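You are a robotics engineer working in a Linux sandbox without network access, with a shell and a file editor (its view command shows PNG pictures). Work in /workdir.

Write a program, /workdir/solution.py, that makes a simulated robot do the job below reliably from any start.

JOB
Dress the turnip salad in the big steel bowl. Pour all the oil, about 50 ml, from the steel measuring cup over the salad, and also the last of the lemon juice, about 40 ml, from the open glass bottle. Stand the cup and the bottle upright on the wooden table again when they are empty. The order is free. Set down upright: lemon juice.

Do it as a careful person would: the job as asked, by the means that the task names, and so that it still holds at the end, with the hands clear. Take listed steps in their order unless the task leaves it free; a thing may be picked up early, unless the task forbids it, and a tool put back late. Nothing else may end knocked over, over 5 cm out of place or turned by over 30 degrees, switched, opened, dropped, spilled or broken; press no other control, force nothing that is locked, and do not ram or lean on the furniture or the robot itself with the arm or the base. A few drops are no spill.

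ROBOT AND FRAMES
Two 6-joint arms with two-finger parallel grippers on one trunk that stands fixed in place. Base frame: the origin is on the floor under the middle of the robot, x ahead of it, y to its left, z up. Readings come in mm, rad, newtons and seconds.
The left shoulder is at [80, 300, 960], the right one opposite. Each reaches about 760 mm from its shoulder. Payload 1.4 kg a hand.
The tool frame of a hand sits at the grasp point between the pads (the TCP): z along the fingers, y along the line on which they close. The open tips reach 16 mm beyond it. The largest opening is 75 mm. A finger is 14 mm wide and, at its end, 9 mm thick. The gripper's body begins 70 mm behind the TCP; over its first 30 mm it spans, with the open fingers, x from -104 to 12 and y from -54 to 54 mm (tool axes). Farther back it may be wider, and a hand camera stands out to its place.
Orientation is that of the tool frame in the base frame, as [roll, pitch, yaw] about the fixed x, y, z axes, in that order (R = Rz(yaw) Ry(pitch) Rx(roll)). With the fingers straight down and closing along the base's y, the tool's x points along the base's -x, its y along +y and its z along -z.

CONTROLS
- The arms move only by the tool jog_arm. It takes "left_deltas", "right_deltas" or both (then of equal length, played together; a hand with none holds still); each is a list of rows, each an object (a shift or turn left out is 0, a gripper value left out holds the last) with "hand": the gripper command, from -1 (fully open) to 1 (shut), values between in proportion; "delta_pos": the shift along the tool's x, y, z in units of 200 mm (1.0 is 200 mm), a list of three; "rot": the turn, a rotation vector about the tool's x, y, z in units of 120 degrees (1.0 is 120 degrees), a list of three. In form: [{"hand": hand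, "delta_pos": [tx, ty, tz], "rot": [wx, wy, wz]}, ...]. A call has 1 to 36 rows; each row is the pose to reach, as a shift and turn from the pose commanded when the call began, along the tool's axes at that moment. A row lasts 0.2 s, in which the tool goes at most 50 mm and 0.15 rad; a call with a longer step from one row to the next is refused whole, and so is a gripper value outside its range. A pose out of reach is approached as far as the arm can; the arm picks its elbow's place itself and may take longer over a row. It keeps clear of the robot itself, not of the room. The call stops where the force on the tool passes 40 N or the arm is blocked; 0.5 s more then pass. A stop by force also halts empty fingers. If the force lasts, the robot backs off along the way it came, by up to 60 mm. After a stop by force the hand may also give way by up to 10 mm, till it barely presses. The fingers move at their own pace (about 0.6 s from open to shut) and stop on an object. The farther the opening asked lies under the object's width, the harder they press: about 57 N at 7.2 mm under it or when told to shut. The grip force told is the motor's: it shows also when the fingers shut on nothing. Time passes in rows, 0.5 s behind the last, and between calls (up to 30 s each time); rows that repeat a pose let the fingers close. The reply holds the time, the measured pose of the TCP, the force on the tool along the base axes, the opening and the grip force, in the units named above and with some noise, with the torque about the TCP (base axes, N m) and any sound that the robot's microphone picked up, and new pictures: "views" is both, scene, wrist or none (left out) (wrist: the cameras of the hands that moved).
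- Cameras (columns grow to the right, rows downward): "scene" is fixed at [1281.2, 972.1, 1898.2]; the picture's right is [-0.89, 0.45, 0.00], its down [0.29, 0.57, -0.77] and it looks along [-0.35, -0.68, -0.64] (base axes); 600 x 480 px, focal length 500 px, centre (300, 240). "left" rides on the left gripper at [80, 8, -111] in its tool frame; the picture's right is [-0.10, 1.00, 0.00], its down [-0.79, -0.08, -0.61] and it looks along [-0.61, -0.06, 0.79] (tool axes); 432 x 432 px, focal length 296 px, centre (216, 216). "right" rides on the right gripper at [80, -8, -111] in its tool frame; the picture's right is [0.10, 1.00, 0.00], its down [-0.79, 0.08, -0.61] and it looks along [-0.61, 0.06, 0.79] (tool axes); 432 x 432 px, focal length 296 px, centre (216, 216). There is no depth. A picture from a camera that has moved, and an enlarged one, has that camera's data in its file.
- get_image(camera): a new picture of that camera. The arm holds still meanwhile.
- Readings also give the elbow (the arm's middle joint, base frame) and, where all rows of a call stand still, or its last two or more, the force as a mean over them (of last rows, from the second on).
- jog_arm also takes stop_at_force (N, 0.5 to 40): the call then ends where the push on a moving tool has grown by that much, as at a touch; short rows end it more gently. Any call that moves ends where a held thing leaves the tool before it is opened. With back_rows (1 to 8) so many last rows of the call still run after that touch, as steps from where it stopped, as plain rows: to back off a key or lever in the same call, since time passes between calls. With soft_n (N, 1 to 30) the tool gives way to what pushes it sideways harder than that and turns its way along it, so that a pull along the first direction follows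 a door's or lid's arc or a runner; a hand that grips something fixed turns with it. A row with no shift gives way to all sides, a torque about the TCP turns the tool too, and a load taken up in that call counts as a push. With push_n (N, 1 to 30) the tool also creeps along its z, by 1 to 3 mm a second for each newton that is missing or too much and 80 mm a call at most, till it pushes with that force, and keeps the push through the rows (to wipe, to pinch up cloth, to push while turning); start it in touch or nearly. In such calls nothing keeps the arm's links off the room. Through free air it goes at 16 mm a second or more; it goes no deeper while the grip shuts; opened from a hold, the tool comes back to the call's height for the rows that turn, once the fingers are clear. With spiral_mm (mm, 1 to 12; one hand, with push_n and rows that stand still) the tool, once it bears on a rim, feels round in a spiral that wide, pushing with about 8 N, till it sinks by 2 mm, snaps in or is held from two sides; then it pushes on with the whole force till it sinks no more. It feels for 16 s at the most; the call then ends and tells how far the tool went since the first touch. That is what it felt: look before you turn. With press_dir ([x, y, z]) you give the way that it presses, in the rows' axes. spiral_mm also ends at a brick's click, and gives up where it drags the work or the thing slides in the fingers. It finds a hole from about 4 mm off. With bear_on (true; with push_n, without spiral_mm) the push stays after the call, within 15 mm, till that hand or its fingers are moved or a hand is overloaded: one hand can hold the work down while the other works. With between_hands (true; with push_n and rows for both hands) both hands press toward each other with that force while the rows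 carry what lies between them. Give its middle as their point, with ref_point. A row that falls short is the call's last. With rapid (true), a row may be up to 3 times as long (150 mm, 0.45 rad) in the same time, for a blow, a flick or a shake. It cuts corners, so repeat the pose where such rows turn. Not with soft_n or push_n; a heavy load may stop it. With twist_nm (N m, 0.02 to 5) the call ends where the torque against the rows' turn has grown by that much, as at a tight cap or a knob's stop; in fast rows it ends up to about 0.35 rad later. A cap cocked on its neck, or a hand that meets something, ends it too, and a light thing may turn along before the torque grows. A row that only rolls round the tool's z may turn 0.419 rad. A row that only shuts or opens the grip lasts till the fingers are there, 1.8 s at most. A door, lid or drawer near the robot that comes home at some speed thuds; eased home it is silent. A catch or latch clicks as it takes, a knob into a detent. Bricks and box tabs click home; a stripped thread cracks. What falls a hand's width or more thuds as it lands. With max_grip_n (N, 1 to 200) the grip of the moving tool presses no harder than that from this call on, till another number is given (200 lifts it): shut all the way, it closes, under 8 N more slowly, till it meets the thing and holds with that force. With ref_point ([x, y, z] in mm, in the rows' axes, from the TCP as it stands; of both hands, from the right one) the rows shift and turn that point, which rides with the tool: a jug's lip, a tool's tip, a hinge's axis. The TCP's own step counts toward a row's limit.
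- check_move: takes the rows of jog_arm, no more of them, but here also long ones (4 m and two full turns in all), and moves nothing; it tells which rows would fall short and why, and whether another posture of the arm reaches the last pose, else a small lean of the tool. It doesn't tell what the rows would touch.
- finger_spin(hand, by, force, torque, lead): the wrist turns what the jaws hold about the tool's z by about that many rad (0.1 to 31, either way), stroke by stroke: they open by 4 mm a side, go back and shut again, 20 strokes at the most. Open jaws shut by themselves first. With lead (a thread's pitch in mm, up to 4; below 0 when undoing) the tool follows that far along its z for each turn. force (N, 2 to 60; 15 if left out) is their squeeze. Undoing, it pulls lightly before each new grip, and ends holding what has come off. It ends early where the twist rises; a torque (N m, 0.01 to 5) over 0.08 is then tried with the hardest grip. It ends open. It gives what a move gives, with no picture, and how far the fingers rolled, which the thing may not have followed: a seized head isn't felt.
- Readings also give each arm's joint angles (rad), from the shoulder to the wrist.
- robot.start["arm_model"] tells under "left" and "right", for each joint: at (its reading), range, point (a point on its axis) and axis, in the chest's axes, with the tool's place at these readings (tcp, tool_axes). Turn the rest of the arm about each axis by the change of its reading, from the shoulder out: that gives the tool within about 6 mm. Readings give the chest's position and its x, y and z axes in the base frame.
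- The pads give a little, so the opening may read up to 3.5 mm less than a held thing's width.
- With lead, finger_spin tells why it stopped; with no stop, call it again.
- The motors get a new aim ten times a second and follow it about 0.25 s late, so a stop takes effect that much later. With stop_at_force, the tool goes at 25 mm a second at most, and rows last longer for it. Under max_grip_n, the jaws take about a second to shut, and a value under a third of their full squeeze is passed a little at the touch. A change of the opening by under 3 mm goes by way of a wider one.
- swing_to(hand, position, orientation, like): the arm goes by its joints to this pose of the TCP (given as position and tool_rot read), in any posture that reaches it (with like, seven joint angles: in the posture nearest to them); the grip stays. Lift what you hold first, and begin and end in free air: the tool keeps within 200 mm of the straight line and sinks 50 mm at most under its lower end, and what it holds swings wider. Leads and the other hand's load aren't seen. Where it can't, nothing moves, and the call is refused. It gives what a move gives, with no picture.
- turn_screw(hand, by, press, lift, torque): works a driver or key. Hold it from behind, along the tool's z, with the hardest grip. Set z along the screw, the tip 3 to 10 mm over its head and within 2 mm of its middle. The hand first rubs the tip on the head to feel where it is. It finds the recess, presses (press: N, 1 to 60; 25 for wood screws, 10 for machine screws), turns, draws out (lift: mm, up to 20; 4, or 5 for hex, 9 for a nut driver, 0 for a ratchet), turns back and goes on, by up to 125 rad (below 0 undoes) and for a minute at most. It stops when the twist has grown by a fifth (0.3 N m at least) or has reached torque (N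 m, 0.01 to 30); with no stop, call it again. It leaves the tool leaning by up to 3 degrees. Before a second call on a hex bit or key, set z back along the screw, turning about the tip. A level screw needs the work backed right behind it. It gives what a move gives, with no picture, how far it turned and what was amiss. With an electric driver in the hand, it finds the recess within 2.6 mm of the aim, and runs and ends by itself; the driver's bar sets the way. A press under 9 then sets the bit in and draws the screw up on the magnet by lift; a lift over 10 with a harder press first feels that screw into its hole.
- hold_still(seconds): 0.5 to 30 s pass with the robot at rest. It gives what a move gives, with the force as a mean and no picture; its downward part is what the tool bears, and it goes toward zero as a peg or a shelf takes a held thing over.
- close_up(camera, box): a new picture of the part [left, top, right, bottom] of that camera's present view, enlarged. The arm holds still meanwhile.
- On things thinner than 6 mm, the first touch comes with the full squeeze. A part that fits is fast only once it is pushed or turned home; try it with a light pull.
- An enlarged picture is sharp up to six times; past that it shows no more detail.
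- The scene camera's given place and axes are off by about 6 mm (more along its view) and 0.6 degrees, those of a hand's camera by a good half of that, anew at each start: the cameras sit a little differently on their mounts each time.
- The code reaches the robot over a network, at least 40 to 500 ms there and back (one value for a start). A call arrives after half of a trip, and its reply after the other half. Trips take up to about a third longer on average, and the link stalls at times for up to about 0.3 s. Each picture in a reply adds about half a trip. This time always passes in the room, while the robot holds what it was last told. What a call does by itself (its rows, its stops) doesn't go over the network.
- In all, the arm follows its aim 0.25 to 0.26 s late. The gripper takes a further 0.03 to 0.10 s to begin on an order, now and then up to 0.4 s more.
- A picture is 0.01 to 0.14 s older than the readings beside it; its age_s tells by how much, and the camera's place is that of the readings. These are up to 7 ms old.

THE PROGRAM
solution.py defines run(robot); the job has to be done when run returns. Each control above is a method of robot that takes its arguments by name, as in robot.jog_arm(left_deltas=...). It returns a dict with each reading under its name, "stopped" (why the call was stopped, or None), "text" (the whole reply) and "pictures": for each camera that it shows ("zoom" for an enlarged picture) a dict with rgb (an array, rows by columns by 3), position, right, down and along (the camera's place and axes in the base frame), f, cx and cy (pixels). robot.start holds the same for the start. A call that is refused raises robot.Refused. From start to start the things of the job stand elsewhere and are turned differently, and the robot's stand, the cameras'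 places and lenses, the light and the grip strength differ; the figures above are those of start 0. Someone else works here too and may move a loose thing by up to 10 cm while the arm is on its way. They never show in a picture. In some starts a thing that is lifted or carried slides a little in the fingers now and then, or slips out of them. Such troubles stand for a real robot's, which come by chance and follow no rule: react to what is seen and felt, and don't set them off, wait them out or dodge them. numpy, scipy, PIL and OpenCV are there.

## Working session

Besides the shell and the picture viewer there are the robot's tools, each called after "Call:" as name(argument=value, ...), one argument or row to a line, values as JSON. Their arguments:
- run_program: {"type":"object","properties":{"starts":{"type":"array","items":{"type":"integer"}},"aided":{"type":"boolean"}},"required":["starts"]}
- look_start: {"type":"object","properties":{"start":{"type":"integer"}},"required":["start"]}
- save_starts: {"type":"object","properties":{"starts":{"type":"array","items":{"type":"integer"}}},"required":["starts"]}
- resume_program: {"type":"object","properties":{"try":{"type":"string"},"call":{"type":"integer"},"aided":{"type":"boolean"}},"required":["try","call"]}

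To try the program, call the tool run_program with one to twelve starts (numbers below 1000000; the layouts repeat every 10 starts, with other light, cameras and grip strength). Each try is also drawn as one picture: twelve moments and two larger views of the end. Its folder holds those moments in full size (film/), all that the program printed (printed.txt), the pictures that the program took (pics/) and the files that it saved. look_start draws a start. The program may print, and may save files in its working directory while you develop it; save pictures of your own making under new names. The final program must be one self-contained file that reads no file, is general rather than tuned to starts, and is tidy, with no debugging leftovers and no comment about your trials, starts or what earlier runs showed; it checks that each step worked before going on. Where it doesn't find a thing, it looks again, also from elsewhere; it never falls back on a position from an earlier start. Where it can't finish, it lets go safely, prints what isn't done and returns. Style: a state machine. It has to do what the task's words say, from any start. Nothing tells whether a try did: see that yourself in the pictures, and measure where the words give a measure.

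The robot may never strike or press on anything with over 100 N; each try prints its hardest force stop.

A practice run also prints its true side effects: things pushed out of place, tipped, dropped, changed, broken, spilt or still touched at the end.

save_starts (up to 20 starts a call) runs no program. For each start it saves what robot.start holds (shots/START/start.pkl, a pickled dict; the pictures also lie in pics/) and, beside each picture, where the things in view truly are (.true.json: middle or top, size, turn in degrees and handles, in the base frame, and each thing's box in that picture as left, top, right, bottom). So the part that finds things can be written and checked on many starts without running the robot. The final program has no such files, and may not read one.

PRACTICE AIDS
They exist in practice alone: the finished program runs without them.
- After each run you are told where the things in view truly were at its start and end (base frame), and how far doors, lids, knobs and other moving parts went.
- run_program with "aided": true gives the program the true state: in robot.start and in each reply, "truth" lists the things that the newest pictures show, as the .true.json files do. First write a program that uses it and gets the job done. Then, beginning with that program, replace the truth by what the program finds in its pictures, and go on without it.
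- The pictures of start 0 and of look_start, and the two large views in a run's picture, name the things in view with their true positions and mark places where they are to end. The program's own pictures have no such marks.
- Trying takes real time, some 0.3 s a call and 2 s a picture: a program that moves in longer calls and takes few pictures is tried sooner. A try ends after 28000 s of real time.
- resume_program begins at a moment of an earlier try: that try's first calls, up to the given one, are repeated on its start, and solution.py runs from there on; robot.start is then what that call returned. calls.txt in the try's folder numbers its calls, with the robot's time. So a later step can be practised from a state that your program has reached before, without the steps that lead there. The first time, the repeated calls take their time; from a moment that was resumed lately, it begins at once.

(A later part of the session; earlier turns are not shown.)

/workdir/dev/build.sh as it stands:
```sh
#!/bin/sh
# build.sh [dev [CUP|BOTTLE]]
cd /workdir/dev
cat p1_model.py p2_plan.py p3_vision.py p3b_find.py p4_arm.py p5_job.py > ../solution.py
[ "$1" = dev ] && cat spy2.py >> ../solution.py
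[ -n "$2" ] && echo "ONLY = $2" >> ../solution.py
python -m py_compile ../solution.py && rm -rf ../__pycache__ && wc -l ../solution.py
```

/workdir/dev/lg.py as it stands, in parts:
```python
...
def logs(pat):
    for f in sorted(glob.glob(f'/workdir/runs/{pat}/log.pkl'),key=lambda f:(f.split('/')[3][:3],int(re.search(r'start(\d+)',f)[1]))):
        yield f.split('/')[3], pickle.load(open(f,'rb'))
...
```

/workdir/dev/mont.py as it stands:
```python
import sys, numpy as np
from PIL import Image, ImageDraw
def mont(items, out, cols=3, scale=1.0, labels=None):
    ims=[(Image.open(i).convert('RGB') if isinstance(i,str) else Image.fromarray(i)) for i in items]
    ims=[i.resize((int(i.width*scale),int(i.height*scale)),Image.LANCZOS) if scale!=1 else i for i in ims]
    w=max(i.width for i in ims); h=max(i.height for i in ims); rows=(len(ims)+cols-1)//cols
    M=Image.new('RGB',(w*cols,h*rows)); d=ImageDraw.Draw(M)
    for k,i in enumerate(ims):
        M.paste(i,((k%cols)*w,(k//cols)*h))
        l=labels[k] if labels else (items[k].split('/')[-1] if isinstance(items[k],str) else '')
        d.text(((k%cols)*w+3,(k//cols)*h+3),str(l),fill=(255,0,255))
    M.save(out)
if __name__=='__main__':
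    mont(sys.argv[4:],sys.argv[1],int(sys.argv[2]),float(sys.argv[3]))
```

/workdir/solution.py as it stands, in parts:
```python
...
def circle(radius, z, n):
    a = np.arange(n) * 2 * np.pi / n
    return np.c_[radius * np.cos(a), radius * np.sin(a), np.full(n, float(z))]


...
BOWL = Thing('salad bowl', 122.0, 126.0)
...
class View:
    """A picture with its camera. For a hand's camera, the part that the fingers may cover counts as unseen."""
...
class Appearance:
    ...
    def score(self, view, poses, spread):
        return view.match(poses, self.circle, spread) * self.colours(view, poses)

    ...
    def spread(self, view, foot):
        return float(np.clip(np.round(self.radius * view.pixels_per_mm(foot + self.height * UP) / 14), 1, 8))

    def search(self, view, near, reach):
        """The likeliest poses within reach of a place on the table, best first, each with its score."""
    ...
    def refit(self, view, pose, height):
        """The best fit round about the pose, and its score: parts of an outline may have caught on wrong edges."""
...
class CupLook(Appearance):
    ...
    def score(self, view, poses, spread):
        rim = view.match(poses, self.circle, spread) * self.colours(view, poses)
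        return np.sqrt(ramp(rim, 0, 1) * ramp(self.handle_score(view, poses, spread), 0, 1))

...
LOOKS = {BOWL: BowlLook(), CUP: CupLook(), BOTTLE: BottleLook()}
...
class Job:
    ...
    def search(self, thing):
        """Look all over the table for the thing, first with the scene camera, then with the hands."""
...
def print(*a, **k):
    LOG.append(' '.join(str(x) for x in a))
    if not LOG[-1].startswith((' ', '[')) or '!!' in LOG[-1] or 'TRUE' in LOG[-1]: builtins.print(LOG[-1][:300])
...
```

Call:
run_program(
  starts=[1003,25017,404041,777772,90214,513365,68236,999998,310459,142850,7207,830001],
  aided=false,
)

```text
start 1003: the program ran to its end; ended at 312 s after 212 calls; force stops 0; side effects: none; picture: runs/016_start1003/film.png
truly, at the start (base frame, mm): measuring cup middle [472.0, 189.0, 916.0], turned -86.0 degrees; steel salad bowl middle [544.0, -85.0, 953.0], turned -173.0 degrees; prep table top [896.0, 8.0, 890.0], turned 90.0 degrees; lemon juice bottle middle [509.0, -436.0, 984.0], turned 138.0 degrees; small glass prep bowl middle [703.0, 320.0, 913.0], turned 90.0 degrees; lemon juice bottle cap middle [720.0, -380.0, 901.0], turned 90.0 degrees; small glass prep bowl middle [714.0, 423.0, 913.0], turned 130.0 degrees
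truly, at the end (base frame, mm): measuring cup middle [479.0, 185.0, 916.0], turned -101.0 degrees; steel salad bowl middle [544.0, -85.0, 953.0], turned -173.0 degrees; prep table top [896.0, 8.0, 890.0], turned 90.0 degrees; lemon juice bottle middle [500.0, -425.0, 984.0], turned 143.0 degrees
bottle: it has slid in the fingers
   !! 138 stopped in row 3 (right hand): the arm was blocked; the commanded pose is now the measured one ['stops so far: 1', 'stopped in row 3 (right hand): the arm was blocked; the commanded pose is now the measured one']
   !! 139 None ['stops so far: 1']
   !! 140 None ['stops so far: 1']
   !! 141 None ['stops so far: 1']
   !! 142 None ['stops so far: 1']
   !! 152 None ['stops so far: 1']
   !! 156 None ['stops so far: 1']
   !! 159 None ['stops so far: 1']
   !! 161 None ['stops so far: 1']
   !! 163 None ['stops so far: 1']
   !! 164 None ['stops so far: 1']
   !! 165 None ['stops so far: 1']
   !! 167 None ['stops so far: 1']
   !! 168 None ['stops so far: 1']
   !! 170 None ['stops so far: 1']
   !! 171 None ['stops so far: 1']
   !! 172 None ['stops so far: 1']
   !! 173 None ['stops so far: 1']
   !! 174 None ['stops so far: 1']
   !! 177 None ['stops so far: 1']
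   !! 178 None ['stops so far: 1']
   !! 179 None ['stops so far: 1']
   !! 180 None ['stops so far: 1']
   !! 183 None ['stops so far: 1']
   !! 184 None ['stops so far: 1']
   !! 185 None ['stops so far: 1']
   !! 188 None ['stops so far: 1']
   !! 189 None ['stops so far: 1']
   !! 190 None ['stops so far: 1']
   !! 191 None ['stops so far: 1']
   !! 193 None ['stops so far: 1']
   !! 194 None ['stops so far: 1']
   !! 195 None ['stops so far: 1']
   !! 198 None ['stops so far: 1']
   !! 199 None ['stops so far: 1']
   !! 200 None ['stops so far: 1']
   !! 201 None ['stops so far: 1']
   !! 202 None ['stops so far: 1']
   !! 203 None ['stops so far: 1']
   !! 204 None ['stops so far: 1']
   !! 205 None ['stops so far: 1']
   !! 206 None ['stops so far: 1']
   !! 207 None ['stops so far: 1']
   !! 208 None ['stops so far: 1']
   !! 212 None ['stops so far: 1']
end 212 311.7

start 25017: the program ran to its end; ended at 246 s after 169 calls; force stops 0; side effects: none; picture: runs/016_start25017/film.png
truly, at the start (base frame, mm): measuring cup middle [553.0, 208.0, 916.0], turned 56.0 degrees; steel salad bowl middle [568.0, -22.0, 953.0], turned 90.0 degrees; prep table top [846.0, 58.0, 890.0], turned 90.0 degrees; lemon juice bottle middle [498.0, -192.0, 984.0], turned -175.0 degrees; small glass prep bowl middle [653.0, 370.0, 913.0], turned 90.0 degrees; lemon juice bottle cap middle [670.0, -330.0, 901.0], turned 90.0 degrees; small glass prep bowl middle [664.0, 473.0, 913.0], turned 130.0 degrees; measuring tablespoon middle [732.0, 163.0, 900.0], turned 38.0 degrees; small glass prep bowl middle [749.0, 261.0, 913.0], turned 170.0 degrees
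truly, at the end (base frame, mm): measuring cup middle [558.0, 211.0, 916.0], turned 55.0 degrees; steel salad bowl middle [568.0, -22.0, 953.0], turned 90.0 degrees; prep table top [846.0, 58.0, 890.0], turned 90.0 degrees; lemon juice bottle middle [503.0, -187.0, 984.0], turned -174.0 degrees; small glass prep bowl middle [653.0, 370.0, 913.0], turned 90.0 degrees
end 169 245.9

start 404041: the program ran to its end; ended at 250 s after 179 calls; force stops 0; side effects: none; picture: runs/016_start404041/film.png
truly, at the start (base frame, mm): measuring cup middle [551.0, 387.0, 916.0], turned 64.0 degrees; steel salad bowl middle [537.0, -13.0, 953.0], turned -1.0 degrees; prep table top [896.0, 108.0, 890.0], turned 90.0 degrees; lemon juice bottle middle [568.0, -239.0, 984.0], turned -12.0 degrees; small glass prep bowl middle [714.0, 523.0, 913.0], turned 130.0 degrees; small glass prep bowl middle [703.0, 420.0, 913.0], turned 90.0 degrees; lemon juice bottle cap middle [720.0, -280.0, 901.0], turned 90.0 degrees
truly, at the end (base frame, mm): measuring cup middle [557.0, 385.0, 916.0], turned 57.0 degrees; steel salad bowl middle [537.0, -13.0, 953.0], turned -1.0 degrees; prep table top [896.0, 108.0, 890.0], turned 90.0 degrees; lemon juice bottle middle [578.0, -242.0, 984.0], turned -13.0 degrees
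truly, parts that move: processor spindle turns from 0 (shut) to 360 (open) degrees: 0 at the start, 0 to 0 on the way, 0 at the end
end 179 250.4

start 777772: the program ran to its end; ended at 306 s after 173 calls; force stops 0; side effects: none; picture: runs/016_start777772/film.png
truly, at the start (base frame, mm): measuring cup middle [485.0, 256.0, 916.0], turned -91.0 degrees; steel salad bowl middle [618.0, -22.0, 953.0], turned 90.0 degrees; prep table top [896.0, 58.0, 890.0], turned 90.0 degrees; lemon juice bottle middle [525.0, -233.0, 984.0], turned -73.0 degrees; small glass prep bowl middle [703.0, 370.0, 913.0], turned 90.0 degrees; lemon juice bottle cap middle [720.0, -330.0, 901.0], turned 90.0 degrees; small glass prep bowl middle [714.0, 473.0, 913.0], turned 130.0 degrees
truly, at the end (base frame, mm): measuring cup middle [495.0, 259.0, 916.0], turned -81.0 degrees; steel salad bowl middle [618.0, -22.0, 953.0], turned 90.0 degrees; prep table top [896.0, 58.0, 890.0], turned 90.0 degrees; lemon juice bottle middle [532.0, -237.0, 984.0], turned -73.0 degrees
end 173 305.9

start 90214: the program ran to its end; ended at 282 s after 184 calls; force stops 0; side effects: none; picture: runs/016_start90214/film.png
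truly, at the start (base frame, mm): measuring cup middle [519.0, 277.0, 916.0], turned -108.0 degrees; steel salad bowl middle [514.0, -113.0, 953.0], turned -87.0 degrees; prep table top [846.0, 58.0, 890.0], turned 90.0 degrees; lemon juice bottle middle [554.0, -295.0, 984.0], turned -109.0 degrees; small glass prep bowl middle [653.0, 370.0, 913.0], turned 90.0 degrees; lemon juice bottle cap middle [670.0, -330.0, 901.0], turned 90.0 degrees; small glass prep bowl middle [664.0, 473.0, 913.0], turned 130.0 degrees; measuring tablespoon middle [732.0, 163.0, 900.0], turned 38.0 degrees; small glass prep bowl middle [749.0, 261.0, 913.0], turned 170.0 degrees
truly, at the end (base frame, mm): measuring cup middle [528.0, 281.0, 916.0], turned -101.0 degrees; steel salad bowl middle [514.0, -113.0, 953.0], turned -87.0 degrees; prep table top [846.0, 58.0, 890.0], turned 90.0 degrees; lemon juice bottle middle [561.0, -292.0, 984.0], turned -109.0 degrees; small glass prep bowl middle [653.0, 370.0, 913.0], turned 90.0 degrees
truly, parts that move: processor spindle turns from 0 (shut) to 360 (open) degrees: 0 at the start, 0 to 0 on the way, 0 at the end
measuring cup: the bowl has moved
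measuring cup: the bowl has moved
end 184 282.2

start 513365: the program ran to its end; ended at 264 s after 176 calls; force stops 0; side effects: none; picture: runs/016_start513365/film.png
truly, at the start (base frame, mm): measuring cup middle [515.0, 258.0, 916.0], turned -76.0 degrees; steel salad bowl middle [500.0, -65.0, 953.0], turned -2.0 degrees; prep table top [846.0, 58.0, 890.0], turned 90.0 degrees; lemon juice bottle middle [547.0, -256.0, 984.0], turned -50.0 degrees; small glass prep bowl middle [653.0, 370.0, 913.0], turned 90.0 degrees; lemon juice bottle cap middle [670.0, -330.0, 901.0], turned 90.0 degrees; small glass prep bowl middle [664.0, 473.0, 913.0], turned 130.0 degrees; measuring tablespoon middle [732.0, 163.0, 900.0], turned 38.0 degrees; small glass prep bowl middle [749.0, 261.0, 913.0], turned 170.0 degrees
truly, at the end (base frame, mm): measuring cup middle [521.0, 263.0, 916.0], turned -74.0 degrees; steel salad bowl middle [500.0, -65.0, 953.0], turned -2.0 degrees; prep table top [846.0, 58.0, 890.0], turned 90.0 degrees; lemon juice bottle middle [551.0, -253.0, 984.0], turned -49.0 degrees; small glass prep bowl middle [653.0, 370.0, 913.0], turned 90.0 degrees
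truly, parts that move: processor spindle turns from 0 (shut) to 360 (open) degrees: 0 at the start, 0 to 0 on the way, 0 at the end
end 176 263.8

start 68236: the program ran to its end; ended at 277 s after 172 calls; force stops 0; side effects: none; picture: runs/016_start68236/film.png
truly, at the start (base frame, mm): measuring cup middle [536.0, 310.0, 916.0], turned -46.0 degrees; steel salad bowl middle [570.0, -33.0, 953.0], turned 90.0 degrees; prep table top [896.0, 108.0, 890.0], turned 90.0 degrees; lemon juice bottle middle [471.0, -268.0, 984.0], turned 121.0 degrees; small glass prep bowl middle [703.0, 420.0, 913.0], turned 90.0 degrees; lemon juice bottle cap middle [720.0, -280.0, 901.0], turned 90.0 degrees
truly, at the end (base frame, mm): measuring cup middle [541.0, 317.0, 916.0], turned -40.0 degrees; steel salad bowl middle [570.0, -33.0, 953.0], turned 91.0 degrees; prep table top [896.0, 108.0, 890.0], turned 90.0 degrees; lemon juice bottle middle [482.0, -266.0, 984.0], turned 121.0 degrees
truly, parts that move: processor spindle turns from 0 (shut) to 360 (open) degrees: 0 at the start, 0 to 0 on the way, 0 at the end
end 172 276.6

start 999998: the program ran to its end; ended at 242 s after 167 calls; force stops 0; side effects: none; picture: runs/016_start999998/film.png
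truly, at the start (base frame, mm): measuring cup middle [456.0, 289.0, 916.0], turned -85.0 degrees; steel salad bowl middle [544.0, -27.0, 953.0], turned -105.0 degrees; prep table top [896.0, 58.0, 890.0], turned 90.0 degrees; lemon juice bottle middle [540.0, -269.0, 984.0], turned -104.0 degrees; small glass prep bowl middle [703.0, 370.0, 913.0], turned 90.0 degrees; lemon juice bottle cap middle [720.0, -330.0, 901.0], turned 90.0 degrees; small glass prep bowl middle [714.0, 473.0, 913.0], turned 130.0 degrees
truly, at the end (base frame, mm): measuring cup middle [465.0, 285.0, 916.0], turned -96.0 degrees; steel salad bowl middle [544.0, -27.0, 953.0], turned -104.0 degrees; prep table top [896.0, 58.0, 890.0], turned 90.0 degrees; lemon juice bottle middle [553.0, -264.0, 984.0], turned -99.0 degrees
end 167 242.1

start 310459: the program ran to its end; ended at 322 s after 213 calls; force stops 0; side effects: none; picture: runs/016_start310459/film.png
truly, at the start (base frame, mm): measuring cup middle [540.0, 248.0, 916.0], turned -38.0 degrees; steel salad bowl middle [532.0, -11.0, 953.0], turned -84.0 degrees; prep table top [896.0, 58.0, 890.0], turned 90.0 degrees; lemon juice bottle middle [531.0, -205.0, 984.0], turned -38.0 degrees; small glass prep bowl middle [703.0, 370.0, 913.0], turned 90.0 degrees; lemon juice bottle cap middle [720.0, -330.0, 901.0], turned 90.0 degrees; small glass prep bowl middle [714.0, 473.0, 913.0], turned 130.0 degrees
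truly, at the end (base frame, mm): measuring cup middle [545.0, 248.0, 916.0], turned -38.0 degrees; steel salad bowl middle [532.0, -11.0, 953.0], turned -84.0 degrees; prep table top [896.0, 58.0, 890.0], turned 90.0 degrees; lemon juice bottle middle [540.0, -206.0, 984.0], turned -38.0 degrees
measuring cup: the bowl has moved
measuring cup: the bowl has moved
measuring cup: the bowl has moved
measuring cup: the bowl has moved
measuring cup: the bowl has moved
measuring cup: the bowl has moved
measuring cup: the bowl has moved
measuring cup: the bowl has moved
measuring cup: the bowl has moved
Not done: the oil was not seen to be all poured (the bowl has moved).
Not done: the measuring cup was not seen standing on the table (the bowl has moved).
end 213 322.3

start 142850: the program ran to its end; ended at 320 s after 173 calls; force stops 0; side effects: none; picture: runs/016_start142850/film.png
truly, at the start (base frame, mm): measuring cup middle [642.0, 225.0, 916.0], turned -31.0 degrees; steel salad bowl middle [582.0, -75.0, 953.0], turned 85.0 degrees; prep table top [946.0, 58.0, 890.0], turned 90.0 degrees; lemon juice bottle middle [578.0, -412.0, 984.0], turned -101.0 degrees; small glass prep bowl middle [753.0, 370.0, 913.0], turned 90.0 degrees; lemon juice bottle cap middle [770.0, -330.0, 901.0], turned 90.0 degrees; small glass prep bowl middle [764.0, 473.0, 913.0], turned 130.0 degrees; measuring tablespoon middle [832.0, 163.0, 900.0], turned 38.0 degrees
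truly, at the end (base frame, mm): measuring cup middle [654.0, 220.0, 916.0], turned -34.0 degrees; steel salad bowl middle [582.0, -75.0, 953.0], turned 85.0 degrees; prep table top [946.0, 58.0, 890.0], turned 90.0 degrees; lemon juice bottle middle [606.0, -411.0, 984.0], turned -89.0 degrees
truly, parts that move: processor spindle turns from 0 (shut) to 360 (open) degrees: 0 at the start, 0 to 0 on the way, 0 at the end
end 173 319.8

start 7207: the program ran to its end; ended at 291 s after 166 calls; force stops 0; side effects: none; picture: runs/016_start7207/film.png
truly, at the start (base frame, mm): measuring cup middle [553.0, 208.0, 916.0], turned 56.0 degrees; steel salad bowl middle [568.0, -22.0, 953.0], turned 90.0 degrees; prep table top [846.0, 58.0, 890.0], turned 90.0 degrees; lemon juice bottle middle [498.0, -192.0, 984.0], turned -175.0 degrees; small glass prep bowl middle [653.0, 370.0, 913.0], turned 90.0 degrees; lemon juice bottle cap middle [670.0, -330.0, 901.0], turned 90.0 degrees; small glass prep bowl middle [664.0, 473.0, 913.0], turned 130.0 degrees; measuring tablespoon middle [732.0, 163.0, 900.0], turned 38.0 degrees; small glass prep bowl middle [749.0, 261.0, 913.0], turned 170.0 degrees
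truly, at the end (base frame, mm): measuring cup middle [566.0, 208.0, 916.0], turned 55.0 degrees; steel salad bowl middle [568.0, -22.0, 953.0], turned 90.0 degrees; prep table top [846.0, 58.0, 890.0], turned 90.0 degrees; lemon juice bottle middle [504.0, -191.0, 984.0], turned -176.0 degrees
end 166 290.6

start 830001: the program ran to its end; ended at 296 s after 176 calls; force stops 0; side effects: none; picture: runs/016_start830001/film.png
truly, at the start (base frame, mm): measuring cup middle [551.0, 387.0, 916.0], turned 64.0 degrees; steel salad bowl middle [537.0, -13.0, 953.0], turned -1.0 degrees; prep table top [896.0, 108.0, 890.0], turned 90.0 degrees; lemon juice bottle middle [568.0, -239.0, 984.0], turned -12.0 degrees; small glass prep bowl middle [714.0, 523.0, 913.0], turned 130.0 degrees; small glass prep bowl middle [703.0, 420.0, 913.0], turned 90.0 degrees; lemon juice bottle cap middle [720.0, -280.0, 901.0], turned 90.0 degrees
truly, at the end (base frame, mm): measuring cup middle [556.0, 390.0, 916.0], turned 63.0 degrees; steel salad bowl middle [537.0, -13.0, 953.0], turned -1.0 degrees; prep table top [896.0, 108.0, 890.0], turned 90.0 degrees; lemon juice bottle middle [577.0, -236.0, 984.0], turned -12.0 degrees
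truly, parts that move: processor spindle turns from 0 (shut) to 360 (open) degrees: 0 at the start, 0 to 0 on the way, 0 at the end
end 176 295.5
```

```bash
cd /workdir; sed -n '/SIGHT/,$p' runs/016_start310459/log.txt | cut -c1-130 | head -75; grep -h "glance" runs/016_*/log.txt | awk '{print $2, $4}' | sort -k1,1 -k2,2nr | awk '{a[$1]=a[$1]" "$2} END{for(k in a) print k, substr(a[k],1,200)}'; grep -h "gap" runs/016_*/log.txt | awk '{printf "%s ", $6}'; cat dev/lg.py
```

```text
[24] 6s SIGHT
      [28] find salad bowl left [534.2  -4.  898.9] score 0.83 lean 4.2
      [30] find salad bowl scene [526.  -14.7 889.2] score 0.86 lean 0.1
      [32] find measuring cup scene [511.9 281.4 895.2] score 0.91 lean 0.0
      [34] find bottle scene [ 531.5 -199.4  888.3] score 0.83 lean 0.1
      [38] find measuring cup left [505.5 279.1 892.1] score 0.91 lean 2.8 liquid 0.047
[38] 47s APPROACH
      [41] find salad bowl scene [534.6  -3.9 890.3] score 0.85 lean 0.1
      glance APPROACH moved 0.1 gap 53
[41] 54s ALIGN
      [43] track 0.88 off [ 0.5 -7.5  5.8] lean [-2.4 -1.5] miss 1.9
      [46] track 0.88 off [-0.2  1.8  1. ] lean [-2.4 -1.5] miss 1.5
[46] 60s GRIP
[49] 67s LIFT
[51] 70s CARRY
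      [53] find salad bowl scene [534.4  -4.  898. ] score 0.85 lean 0.1
      glance CARRY moved 0.0 
      [59] find salad bowl scene [533.3  -4.7 897.1] score 0.86 lean 0.1
      glance CARRY moved 0.1 
      [62] find salad bowl scene [455.7 -58.9 820.6] score 0.73 lean 2.3
      glance CARRY moved 16.4 
measuring cup: the bowl has moved
[62] 87s CARRY
      [64] find salad bowl scene [453.3 -61.5 818.2] score 0.73 lean 2.3
      glance CARRY moved 0.8 
      [67] find salad bowl scene [534.5  -4.  898.1] score 0.84 lean 0.1
      glance CARRY moved 16.5 
measuring cup: the bowl has moved
[67] 94s CARRY
      [69] find salad bowl scene [533.6  -4.5 897.4] score 0.85 lean 0.1
      glance CARRY moved 0.0 
      [72] find salad bowl scene [533.1  -4.8 897. ] score 0.87 lean 0.1
      glance CARRY moved 0.0 
      [75] find salad bowl scene [459.8 -56.  824.1] score 0.77 lean 2.4
      glance CARRY moved 16.3 
measuring cup: the bowl has moved
[75] 104s CARRY
      [77] find salad bowl scene [456.1 -58.7 821. ] score 0.77 lean 2.3
      glance CARRY moved 0.2 
      [80] find salad bowl scene [534.6  -3.9 898.1] score 0.85 lean 0.1
      glance CARRY moved 16.4 
measuring cup: the bowl has moved
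[80] 110s CARRY
      [82] find salad bowl scene [533.6  -4.6 897.4] score 0.86 lean 0.1
      glance CARRY moved 0.0 
      [85] find salad bowl scene [533.6  -4.6 897.3] score 0.86 lean 0.1
      glance CARRY moved 0.0 
      [88] find salad bowl scene [456.9 -58.3 821.6] score 0.77 lean 2.3
      glance CARRY moved 16.4 
measuring cup: the bowl has moved
[88] 120s CARRY
      [90] find salad bowl scene [457.  -58.3 821.6] score 0.77 lean 2.3
      glance CARRY moved 0.1 
      [93] find salad bowl scene [533.8  -4.3 897.6] score 0.86 lean 0.1
      glance CARRY moved 16.5 
measuring cup: the bowl has moved
[93] 127s CARRY
      [95] find salad bowl scene [534.   -4.2 897.8] score 0.86 lean 0.1
      glance CARRY moved 0.1 
      [98] find salad bowl scene [533.6  -4.4 897.4] score 0.86 lean 0.1
      glance CARRY moved 0.1 
      [101] find salad bowl scene [457.1 -58.1 821.8] score 0.77 lean 2.3
      glance CARRY moved 16.4 
measuring cup: the bowl has moved
[101] 136s CARRY
      [103] find salad bowl scene [457.  -58.2 821.7] score 0.77 lean 2.3
      glance CARRY moved 0.0 
      [106] find salad bowl scene [533.7  -4.4 897.5] score 0.86 lean 0.1
      glance CARRY moved 16.4 
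measuring cup: the bowl has moved
[106] 142s CARRY
      [108] find salad bowl scene [527.8  -7.7 892.8] score 0.87 lean 0.2
      glance CARRY moved 0.6 
      [111] find salad bowl scene [533.9  -4.4 897.6] score 0.86 lean 0.1
      glance CARRY moved 0.7 
CARRY_BACK  13.8 11.1 2.4 0.5 0.3 0.2 0.2 0.2 0.2 0.2 0.2 0.2 0.1 0.1 0.1 0.1 0.1 0.1 0.1 0.0 0.0 0.0 0.0 0.0
CARRY  20.1 20.0 16.5 16.5 16.5 16.4 16.4 16.4 16.4 16.4 16.3 13.8 12.9 5.5 2.5 1.1 1.0 0.9 0.8 0.7 0.6 0.3 0.3 0.3 0.3 0.2 0.2 0.2 0.2 0.2 0.2 0.2 0.2 0.2 0.2 0.2 0.2 0.2 0.2 0.2 0.2 0.2 0.1 0.1 0.1 0.1 0.
APPROACH  0.7 0.6 0.4 0.3 0.3 0.3 0.2 0.2 0.2 0.1 0.1 0.1 0.1 0.1 0.1 0.1 0.1 0.1 0.0 0.0 0.0 0.0 0.0 0.0 0.0
110 148 138 100 174 49 43 53 34 199 45 137 29 150 89 42 43 149 67 199 42 223 12 159 64 import sys,pickle,glob,re
sys.path.insert(0,'/workdir/dev')
from mont import mont
def logs(pat):
    for f in sorted(glob.glob(f'/workdir/runs/{pat}/log.pkl'),key=lambda f:(f.split('/')[3][:3],int(re.search(r'start(\d+)',f)[1]))):
        yield f.split('/')[3], pickle.load(open(f,'rb'))
if __name__=='__main__':
    # lg.py 'pattern,pattern' 'python filter on d' cols scale
    ims=[];lab=[]
    for pat in sys.argv[1].split(','):
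        for name,L in logs(pat):
            for d in L['pics']:
                if eval(sys.argv[2],{},dict(d,t=d['tag'],v=(d['vessel'] or '')[:1])): ims.append(d['pic']['rgb']); lab.append(f"{name[:3]}/{name[9:]} {d['n']} {d['tag']}")
    print(len(ims)); mont(ims[:48],'/workdir/v/a.png',int(sys.argv[3]),float(sys.argv[4]),lab)
```

```bash
cd /workdir; sed -n '/bottle right/,$p' runs/016_start1003/log.txt | grep -v "stops so far: 1'\]$" | cut -c1-150 | head -50; echo; sed -n '/bottle right/,$p' runs/016_start142850/log.txt | cut -c1-150 | head -50
```

```text
      [111] find bottle right [ 497.5 -436.2  891.8] score 0.85 lean 2.8 liquid 0.035
[111] 154s APPROACH
      [114] find salad bowl scene [540.  -94.4 903.1] score 0.87 lean 0.3
      glance APPROACH moved 0.1 gap 148
[114] 159s ALIGN
      [116] track 0.53 off [  1.8  -6.4 -13.6] lean [-2.   0.7] miss 0.7
      [118] track 0.53 off [-0.5  0.6 -0.1] lean [-1.7  1.6] miss 2.0
      [120] track 0.53 off [ 0.6  1.4 -1.2] lean [-1.7 -0.8] miss 1.3
      [122] track 0.55 off [0.1 0.3 0.9] lean [-1.9  0. ] miss 1.3
      [125] track 0.54 off [0.6 2.3 0.7] lean [-2.1 -0. ] miss 2.1
[125] 174s GRIP
[129] 180s LIFT
bottle: it has slid in the fingers
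[134] 187s SET_DOWN
        down: goal 40.0 measured 61.4 [ 7.  -2.7]
        down: goal 35.0 measured 62.0 [ 9.2 -3.1]
        down: goal 30.0 measured 62.0 [11.2 -4.1]
   !! 138 stopped in row 3 (right hand): the arm was blocked; the commanded pose is now the measured one ['stops so far: 1', 'stopped in row 3 (right 
        down: goal 69.9 measured 69.9 [0. 0.]
[139] 193s LET_GO
[141] 199s SIGHT
      [145] find salad bowl right [540.5 -93.7 892.7] score 0.84 lean 1.7
      [147] find salad bowl scene [540.  -94.5 888.7] score 0.88 lean 0.3
      [149] find measuring cup scene [484.1 217.9 894. ] score 0.91 lean 0.5
      [151] find bottle scene [ 505.1 -422.8  896.2] score 0.88 lean 0.6
      [155] find bottle right [ 491.5 -424.5  892.2] score 0.81 lean 2.8 liquid 0.034
[155] 210s APPROACH
      [158] find salad bowl scene [539.3 -95.5 887.5] score 0.87 lean 0.3
      glance APPROACH moved 0.1 gap 138
[158] 216s ALIGN
      [160] track 0.52 off [ 1.6 -4.   0.9] lean [-1.4  1.3] miss 1.4
      [162] track 0.52 off [-0.3 -0.6 -1.6] lean [-1.8 -0.5] miss 1.9
      [166] track 0.55 off [0.7 2.4 1. ] lean [-1.9 -0.2] miss 1.7
      [169] track 0.53 off [0.2 1.8 0.4] lean [-2.   0.1] miss 0.9
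[169] 233s GRIP
[171] 238s LIFT
[174] 243s CARRY
      [176] find salad bowl scene [539.8 -94.7 888.2] score 0.87 lean 0.3
      glance CARRY moved 0.1 
      [182] find salad bowl scene [540.  -94.2 888.9] score 0.88 lean 0.3
      glance CARRY moved 0.1 
      [187] find salad bowl scene [540.7 -93.1 890.1] score 0.83 lean 0.3
      glance CARRY moved 0.1 
[187] 262s POUR
[195] 286s CARRY_BACK
      [197] find salad bowl scene [540.1 -94.2 888.9] score 0.88 lean 0.3
      glance CARRY_BACK moved 0.1 
[200] 295s SET_DOWN
        down: goal 30.0 measured 29.9 [-0.9  0.5]
        down: goal 25.0 measured 28.2 [1.4 0.2]

      [107] find bottle right [ 575.7 -405.9  902.2] score 0.78 lean 6.5 liquid 0.035
[107] 182s APPROACH
      [110] find salad bowl scene [612.1 -52.6 885. ] score 0.80 lean 1.4
      glance APPROACH moved 0.6 gap 174
[110] 189s ALIGN
      [112] track 0.63 off [ 1.2 -3.  30.6] lean [-2.  -4.1] miss 1.5
      [114] track 0.59 off [-1.6  1.1  1. ] lean [-2.1 -4.1] miss 1.4
      [118] track 0.64 off [ 0.9 -1.2 -0.7] lean [-2.9 -5.5] miss 1.1
      [120] track 0.59 off [-0.  -0.6  1.2] lean [-2.9 -5.1] miss 2.3
      [123] track 0.58 off [ 0.4 -1.4  0.5] lean [-2.9 -5.1] miss 1.2
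[123] 212s GRIP
[127] 222s LIFT
[129] 226s CARRY
      [131] find salad bowl scene [613.2 -50.3 905.2] score 0.81 lean 1.4
      glance CARRY moved 0.2 
      [138] find salad bowl scene [613.3 -50.3 905.3] score 0.80 lean 1.5
      glance CARRY moved 0.1 
      [142] find salad bowl scene [609.  -65.3 891.1] score 0.79 lean 1.0
      glance CARRY moved 2.5 
[142] 249s POUR
[150] 277s CARRY_BACK
      [152] find salad bowl scene [612.7 -51.7 903.9] score 0.80 lean 1.4
      glance CARRY_BACK moved 2.4 
[155] 288s SET_DOWN
        down: goal 30.0 measured 28.4 [ 0.8 -1. ]
        down: goal 25.0 measured 23.8 [-0.5 -1. ]
        down: goal 20.0 measured 19.0 [-1.5 -0.3]
        down: goal 15.0 measured 13.5 [-1.  -0.8]
        down: goal 10.0 measured 8.3 [-0.7 -0.3]
        down: goal 5.0 measured 3.6 [-0.9 -0.7]
        down: goal 0.0 measured -1.9 [-1.3  0.4]
        down: goal -5.0 measured -3.0 [ 0.1 -0.9]
        down: goal -10.0 measured -3.1 [ 1.3 -2.2]
        down: goal -15.0 measured -3.4 [ 3.2 -2. ]
[166] 305s LET_GO
[168] 311s INSPECT
      [172] find bottle right [ 604.2 -399.   903.2] score 0.75 lean 5.9 liquid -0.001
[172] 314s PARK
[173] 320s NEXT_VESSEL
end 173 319.8
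```

```bash
cd /workdir/dev; cat > t_occ.py <<'E'
import sys,pickle,numpy as np,cv2
sys.path.insert(0,'/workdir'); sys.dont_write_bytecode=True
from lg import *
from solution import View,LOOKS,BOWL,place
ims=[];lab=[]
for pat,ns in (('016_start310459',(59,62,75)),('016_start90214',None)):
  for name,L in logs(pat):
    for d in L['pics']:
        if d.get('found') and d['found'][0]=='salad bowl' and d['tag'] in ('CARRY',) and not d['side'] and (d['n'] in ns if ns else d['vessel'][0]=='m'):
            v=View(d['pic']); im=d['pic']['rgb'].copy()
            # the scene shift is not logged: draw relative to the logged pose only roughly
            ims.append(im); lab.append(f"{name[9:]} {d['n']} {np.round(d['found'][1][0])}")
print(lab); mont(ims[:9],'/workdir/v/a.png',3,0.8,lab)
E
python t_occ.py; grep -A1 "find salad bowl scene" ../runs/016_start90214/log.txt | sed -n 8,40p | grep -v "^--" | paste - - | cut -c1-150
```

```text
['310459 59 [533.  -5. 897.]', '310459 62 [460. -56. 821.]', '310459 75 [464. -53. 824.]', '90214 54 [ 511. -111.  892.]', '90214 61 [ 458. -214.  810.]', '90214 63 [ 460. -211.  811.]', '90214 66 [ 511. -112.  892.]', '90214 68 [ 511. -111.  892.]', '90214 71 [ 511. -111.  892.]', '90214 74 [ 511. -111.  892.]']
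      [44] find salad bowl scene [ 512.  -110.6  890.5] score 0.79 lean 0.3	      glance APPROACH moved 0.2 gap 223
      [54] find salad bowl scene [ 512.  -110.5  892.1] score 0.80 lean 0.3	      glance CARRY moved 0.0 
      [61] find salad bowl scene [ 455.3 -217.5  809.4] score 0.69 lean 2.3	      glance CARRY moved 20.0 
      [63] find salad bowl scene [ 456.6 -215.   810.9] score 0.68 lean 2.4	      glance CARRY moved 0.3 
      [66] find salad bowl scene [ 511.7 -111.3  891.6] score 0.68 lean 0.2	      glance CARRY moved 20.1 
      [68] find salad bowl scene [ 511.8 -111.   891.8] score 0.68 lean 0.3	      glance CARRY moved 0.2 
      [71] find salad bowl scene [ 511.7 -111.   891.7] score 0.66 lean 0.2	      glance CARRY moved 0.2 
      [74] find salad bowl scene [ 512.  -110.5  892.1] score 0.68 lean 0.3	      glance CARRY moved 0.1 
      [87] find salad bowl scene [ 511.2 -112.4  890.7] score 0.66 lean 0.1	      glance CARRY_BACK moved 0.5 
      [113] find salad bowl scene [ 511.5 -111.3  891.8] score 0.83 lean 0.4	      [115] find measuring cup scene [540.9 334.1 898.1] score 0.94 lean 
      [124] find salad bowl scene [ 519.5 -104.8  891.4] score 0.77 lean 0.1	      glance APPROACH moved 0.7 gap 12
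      [144] find salad bowl scene [ 520.  -103.9  883. ] score 0.80 lean 0.5	      glance CARRY moved 1.1 
      [150] find salad bowl scene [ 519.8 -104.1  882.7] score 0.86 lean 0.4	
```

View /workdir/v/a.png

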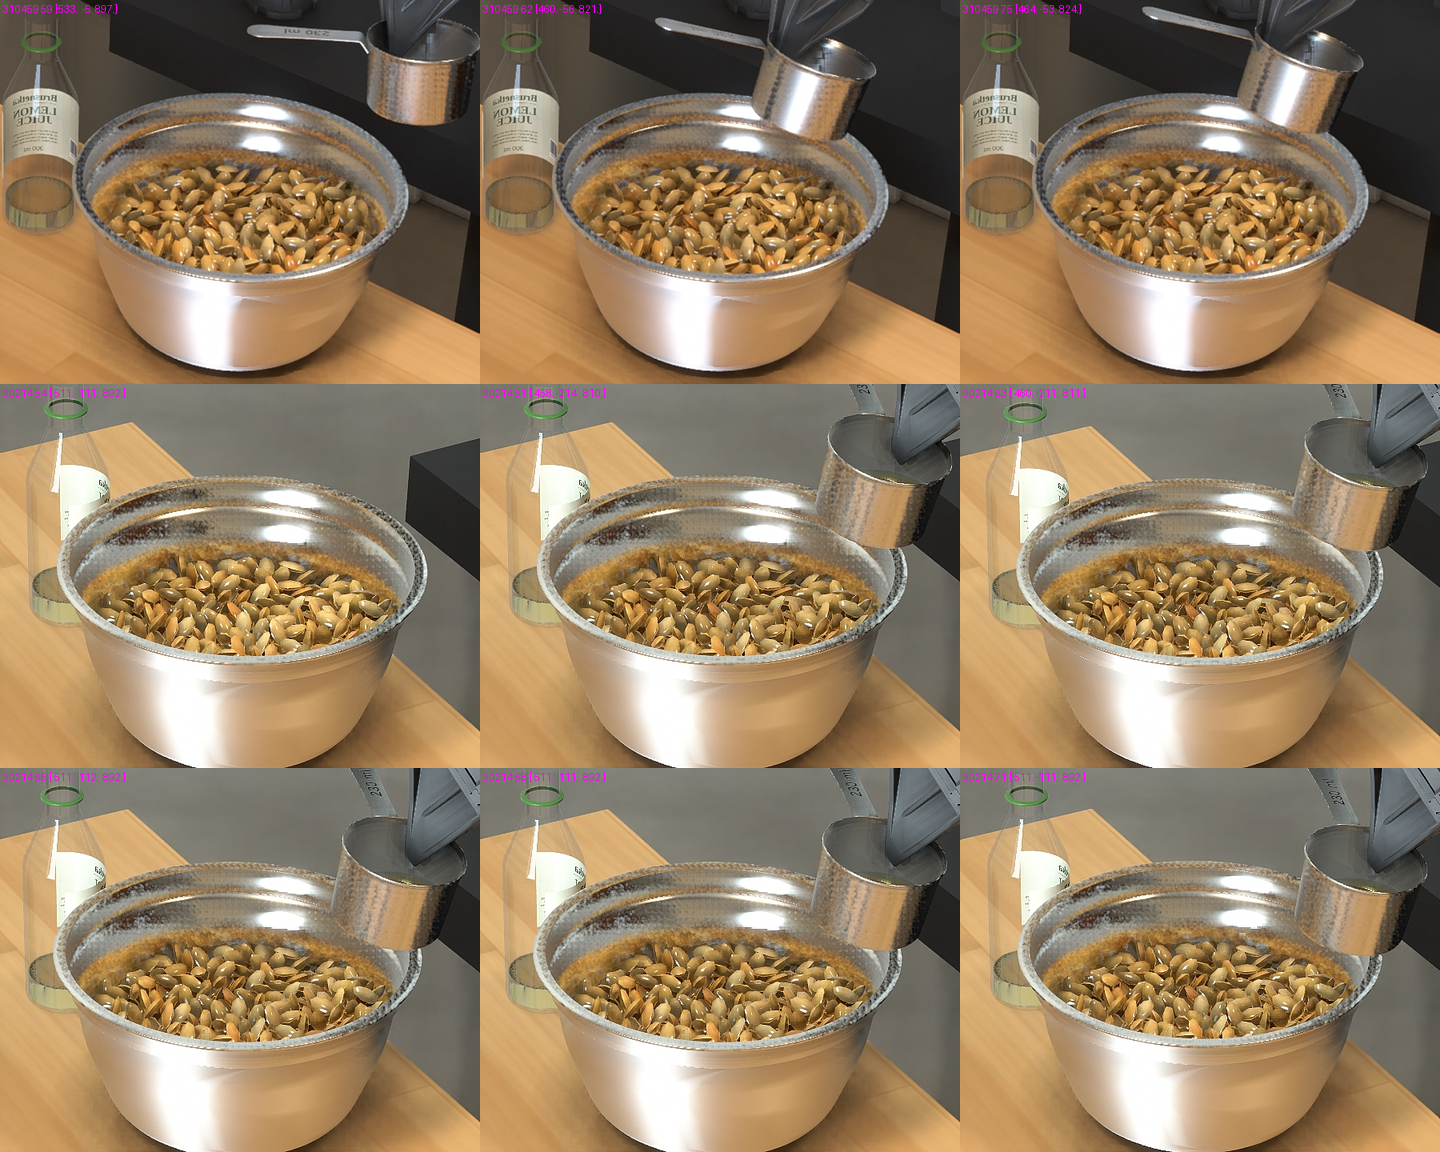

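```bash
cd /workdir/dev; python - <<'E'
from lg import *
import numpy as np
np.set_printoptions(precision=1,suppress=True,linewidth=200)
for name,L in logs('016_start1003'):
    for m in L['moves']:
        if 126<=m['n']<=141:
            r=m['reply']; print(m['n'],m['tag'],'t',r['clock'],'rows',len(m['kw']['right_deltas']),'pos',np.array(r['right_position']),'aim_before',m['aim'][0],'F',np.array(r['right_contact_force']),'w',r['right_gripper_width'],'rot',np.degrees(r['right_tool_rot']))
E
cat > t_moved.py <<'E'
import sys,pickle,numpy as np
sys.path.insert(0,'/workdir'); sys.dont_write_bytecode=True
from lg import *
from solution import View,LOOKS,BOWL,place,circle
look=LOOKS[BOWL]; rows=[]; false={r:[] for r in (10,15,20,30,50,80)}
def sc(v,p): return look.score(v,p,max(0.7,look.spread(v,p[0][0])/4))
for name,L in logs('016_*'):
    ref=None
    for d in L['pics']:
        if not (d.get('found') and d['found'][0]=='salad bowl' and not d['side']) or d['tag']=='SURVEY': continue
        v=View(d['pic']); p,R=d['found'][1]
        # recover the scene shift: the picture is centred on the found bowl, so fit by the logged height of the table
        from solution import Appearance
        near=np.r_[p[:2],890]
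        own=look.search(v,near,140)
        if not own: continue
        pose,s=look.refit(v,own[0][0],890)
        if d['tag']=='SIGHT': ref=pose,s; continue
        if ref is None: continue
        old=sc(v,(ref[0][0][None],ref[0][1][None]))[0]
        rows.append((name[9:],d['n'],d['tag'],round(float(s),2),round(float(old),2),round(float(ref[1]),2)))
        for r in false:
            sh=circle(r,0,24); false[r].append(s-sc(v,(ref[0][0]+sh,np.tile(ref[0][1],(24,1,1)))))
print(len(rows)); rows.sort(key=lambda r:r[4]-r[3]); print(*rows[:12],sep='\n'); print('lowest old',sorted(r[4] for r in rows)[:8])
for r,x in false.items(): print(r,np.percentile(np.concatenate(x),[0,1,10,50]).round(2))
E
./build.sh >/dev/null; time python t_moved.py
```

```text
126 GRIP t 176.5 rows 8 pos [ 499.3 -434.7  974.6] aim_before [ 454.9 -422.5  975.3] F [-3.6  0.2 -0.5] w 75.3 rot [-176.3   65.7  165.4]
127 GRIP t 177.6 rows 3 pos [ 500.3 -435.7  969.9] aim_before [ 501.6 -435.9  974.6] F [-4.   0.8  0.9] w 75.3 rot [-175.8   65.1  165.8]
128 GRIP t 178.8 rows 3 pos [ 501.3 -435.4  970.5] aim_before [ 503.2 -436.7  971.5] F [-2.8  0.4 -1.6] w 75.3 rot [-175.8   65.2  165.9]
129 GRIP t 180.4 rows 4 pos [ 502.9 -435.4  972.3] aim_before [ 503.8 -436.6  973.1] F [-2.4  0.8  0.7] w 58.9 rot [-175.6   65.8  166.1]
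130 LIFT t 182.0 rows 5 pos [ 492.3 -433.   983.4] aim_before [ 503.8 -436.6  973.1] F [ 0.3 -0.8 -4.6] w 58.9 rot [-175.9   60.8  165.7]
131 LIFT t 183.7 rows 3 pos [ 507.8 -439.1 1036.4] aim_before [ 501.7 -436.8 1012.4] F [ 0.5  0.1 -1. ] w 33.6 rot [-172.9   69.8  168.2]
132 LIFT t 184.8 rows 3 pos [ 508.2 -438.  1035.9] aim_before [ 508.3 -438.8 1041.5] F [1.8 0.5 4.9] w 32.9 rot [-174.    69.9  167.4]
133 LIFT t 186.0 rows 3 pos [ 508.  -438.8 1035.1] aim_before [ 501.6 -435.3 1016.5] F [-0.5  0.   6.7] w 32.7 rot [-174.3   69.9  167.1]
134 LIFT t 187.2 rows 3 pos [ 508.6 -436.8 1034.1] aim_before [ 493.2 -432.5  992.8] F [-0.5  0.1  8.8] w 32.7 rot [-174.6   69.9  167.1]
135 SET_DOWN t 188.4 rows 3 pos [ 507.9 -438.3 1032.9] aim_before [ 483.6 -428.6  970.8] F [-2.6 -0.2  9.7] w 32.7 rot [-174.7   69.8  166.8]
136 SET_DOWN t 189.6 rows 3 pos [ 510.1 -438.7 1033.5] aim_before [ 472.3 -426.3  950.7] F [-1.8  0.4 11.4] w 32.6 rot [-174.6   70.5  166.9]
137 SET_DOWN t 190.8 rows 3 pos [ 512.1 -439.7 1033.5] aim_before [ 471.9 -426.2  945.8] F [-1.3  1.  12. ] w 32.5 rot [-174.6   71.5  166.9]
138 SET_DOWN t 192.4 rows 3 pos [ 516.7 -441.5 1041.4] aim_before [ 471.5 -426.1  940.9] F [0.4 1.7 0.7] w 30.7 rot [-172.5   74.5  168.8]
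139 SET_DOWN t 193.2 rows 1 pos [ 517.2 -440.  1042. ] aim_before [ 516.7 -441.5 1041.4] F [ 2.3 -0.5  2.6] w 30.1 rot [-172.6   74.6  168.8]
140 LET_GO t 195.0 rows 4 pos [ 515.4 -440.9 1038.5] aim_before [ 518.7 -442.5 1044.3] F [-0.4  0.3  0.1] w 74.9 rot [-173.    73.8  168.1]
141 LET_GO t 198.6 rows 15 pos [ 374.1 -395.5 1105. ] aim_before [ 518.7 -442.5 1044.3] F [ 0.  -1.3 -2.3] w 74.9 rot [-172.8   73.4  168.6]
145
('142850', 62, 'CARRY', 0.8, 0.67, 0.78)
('513365', 41, 'APPROACH', 0.78, 0.68, 0.83)
('142850', 74, 'CARRY_BACK', 0.78, 0.69, 0.78)
('142850', 59, 'CARRY', 0.76, 0.67, 0.78)
('310459', 64, 'CARRY', 0.79, 0.72, 0.87)
('310459', 77, 'CARRY', 0.77, 0.71, 0.87)
('310459', 88, 'CARRY', 0.77, 0.71, 0.87)
('310459', 90, 'CARRY', 0.77, 0.71, 0.87)
('310459', 114, 'CARRY', 0.77, 0.71, 0.87)
('310459', 116, 'CARRY_BACK', 0.77, 0.71, 0.87)
('90214', 63, 'CARRY', 0.72, 0.66, 0.79)
('310459', 75, 'CARRY', 0.76, 0.71, 0.87)
lowest old [0.65, 0.66, 0.67, 0.67, 0.67, 0.67, 0.67, 0.68]
10 [0.1  0.19 0.31 0.41]
15 [0.21 0.3  0.39 0.51]
20 [0.2  0.33 0.43 0.56]
30 [0.27 0.37 0.48 0.62]
50 [0.21 0.4  0.55 0.7 ]
80 [0.47 0.53 0.64 0.77]
real	1m26.999s
user	1m15.798s
sys	0m12.152s
```

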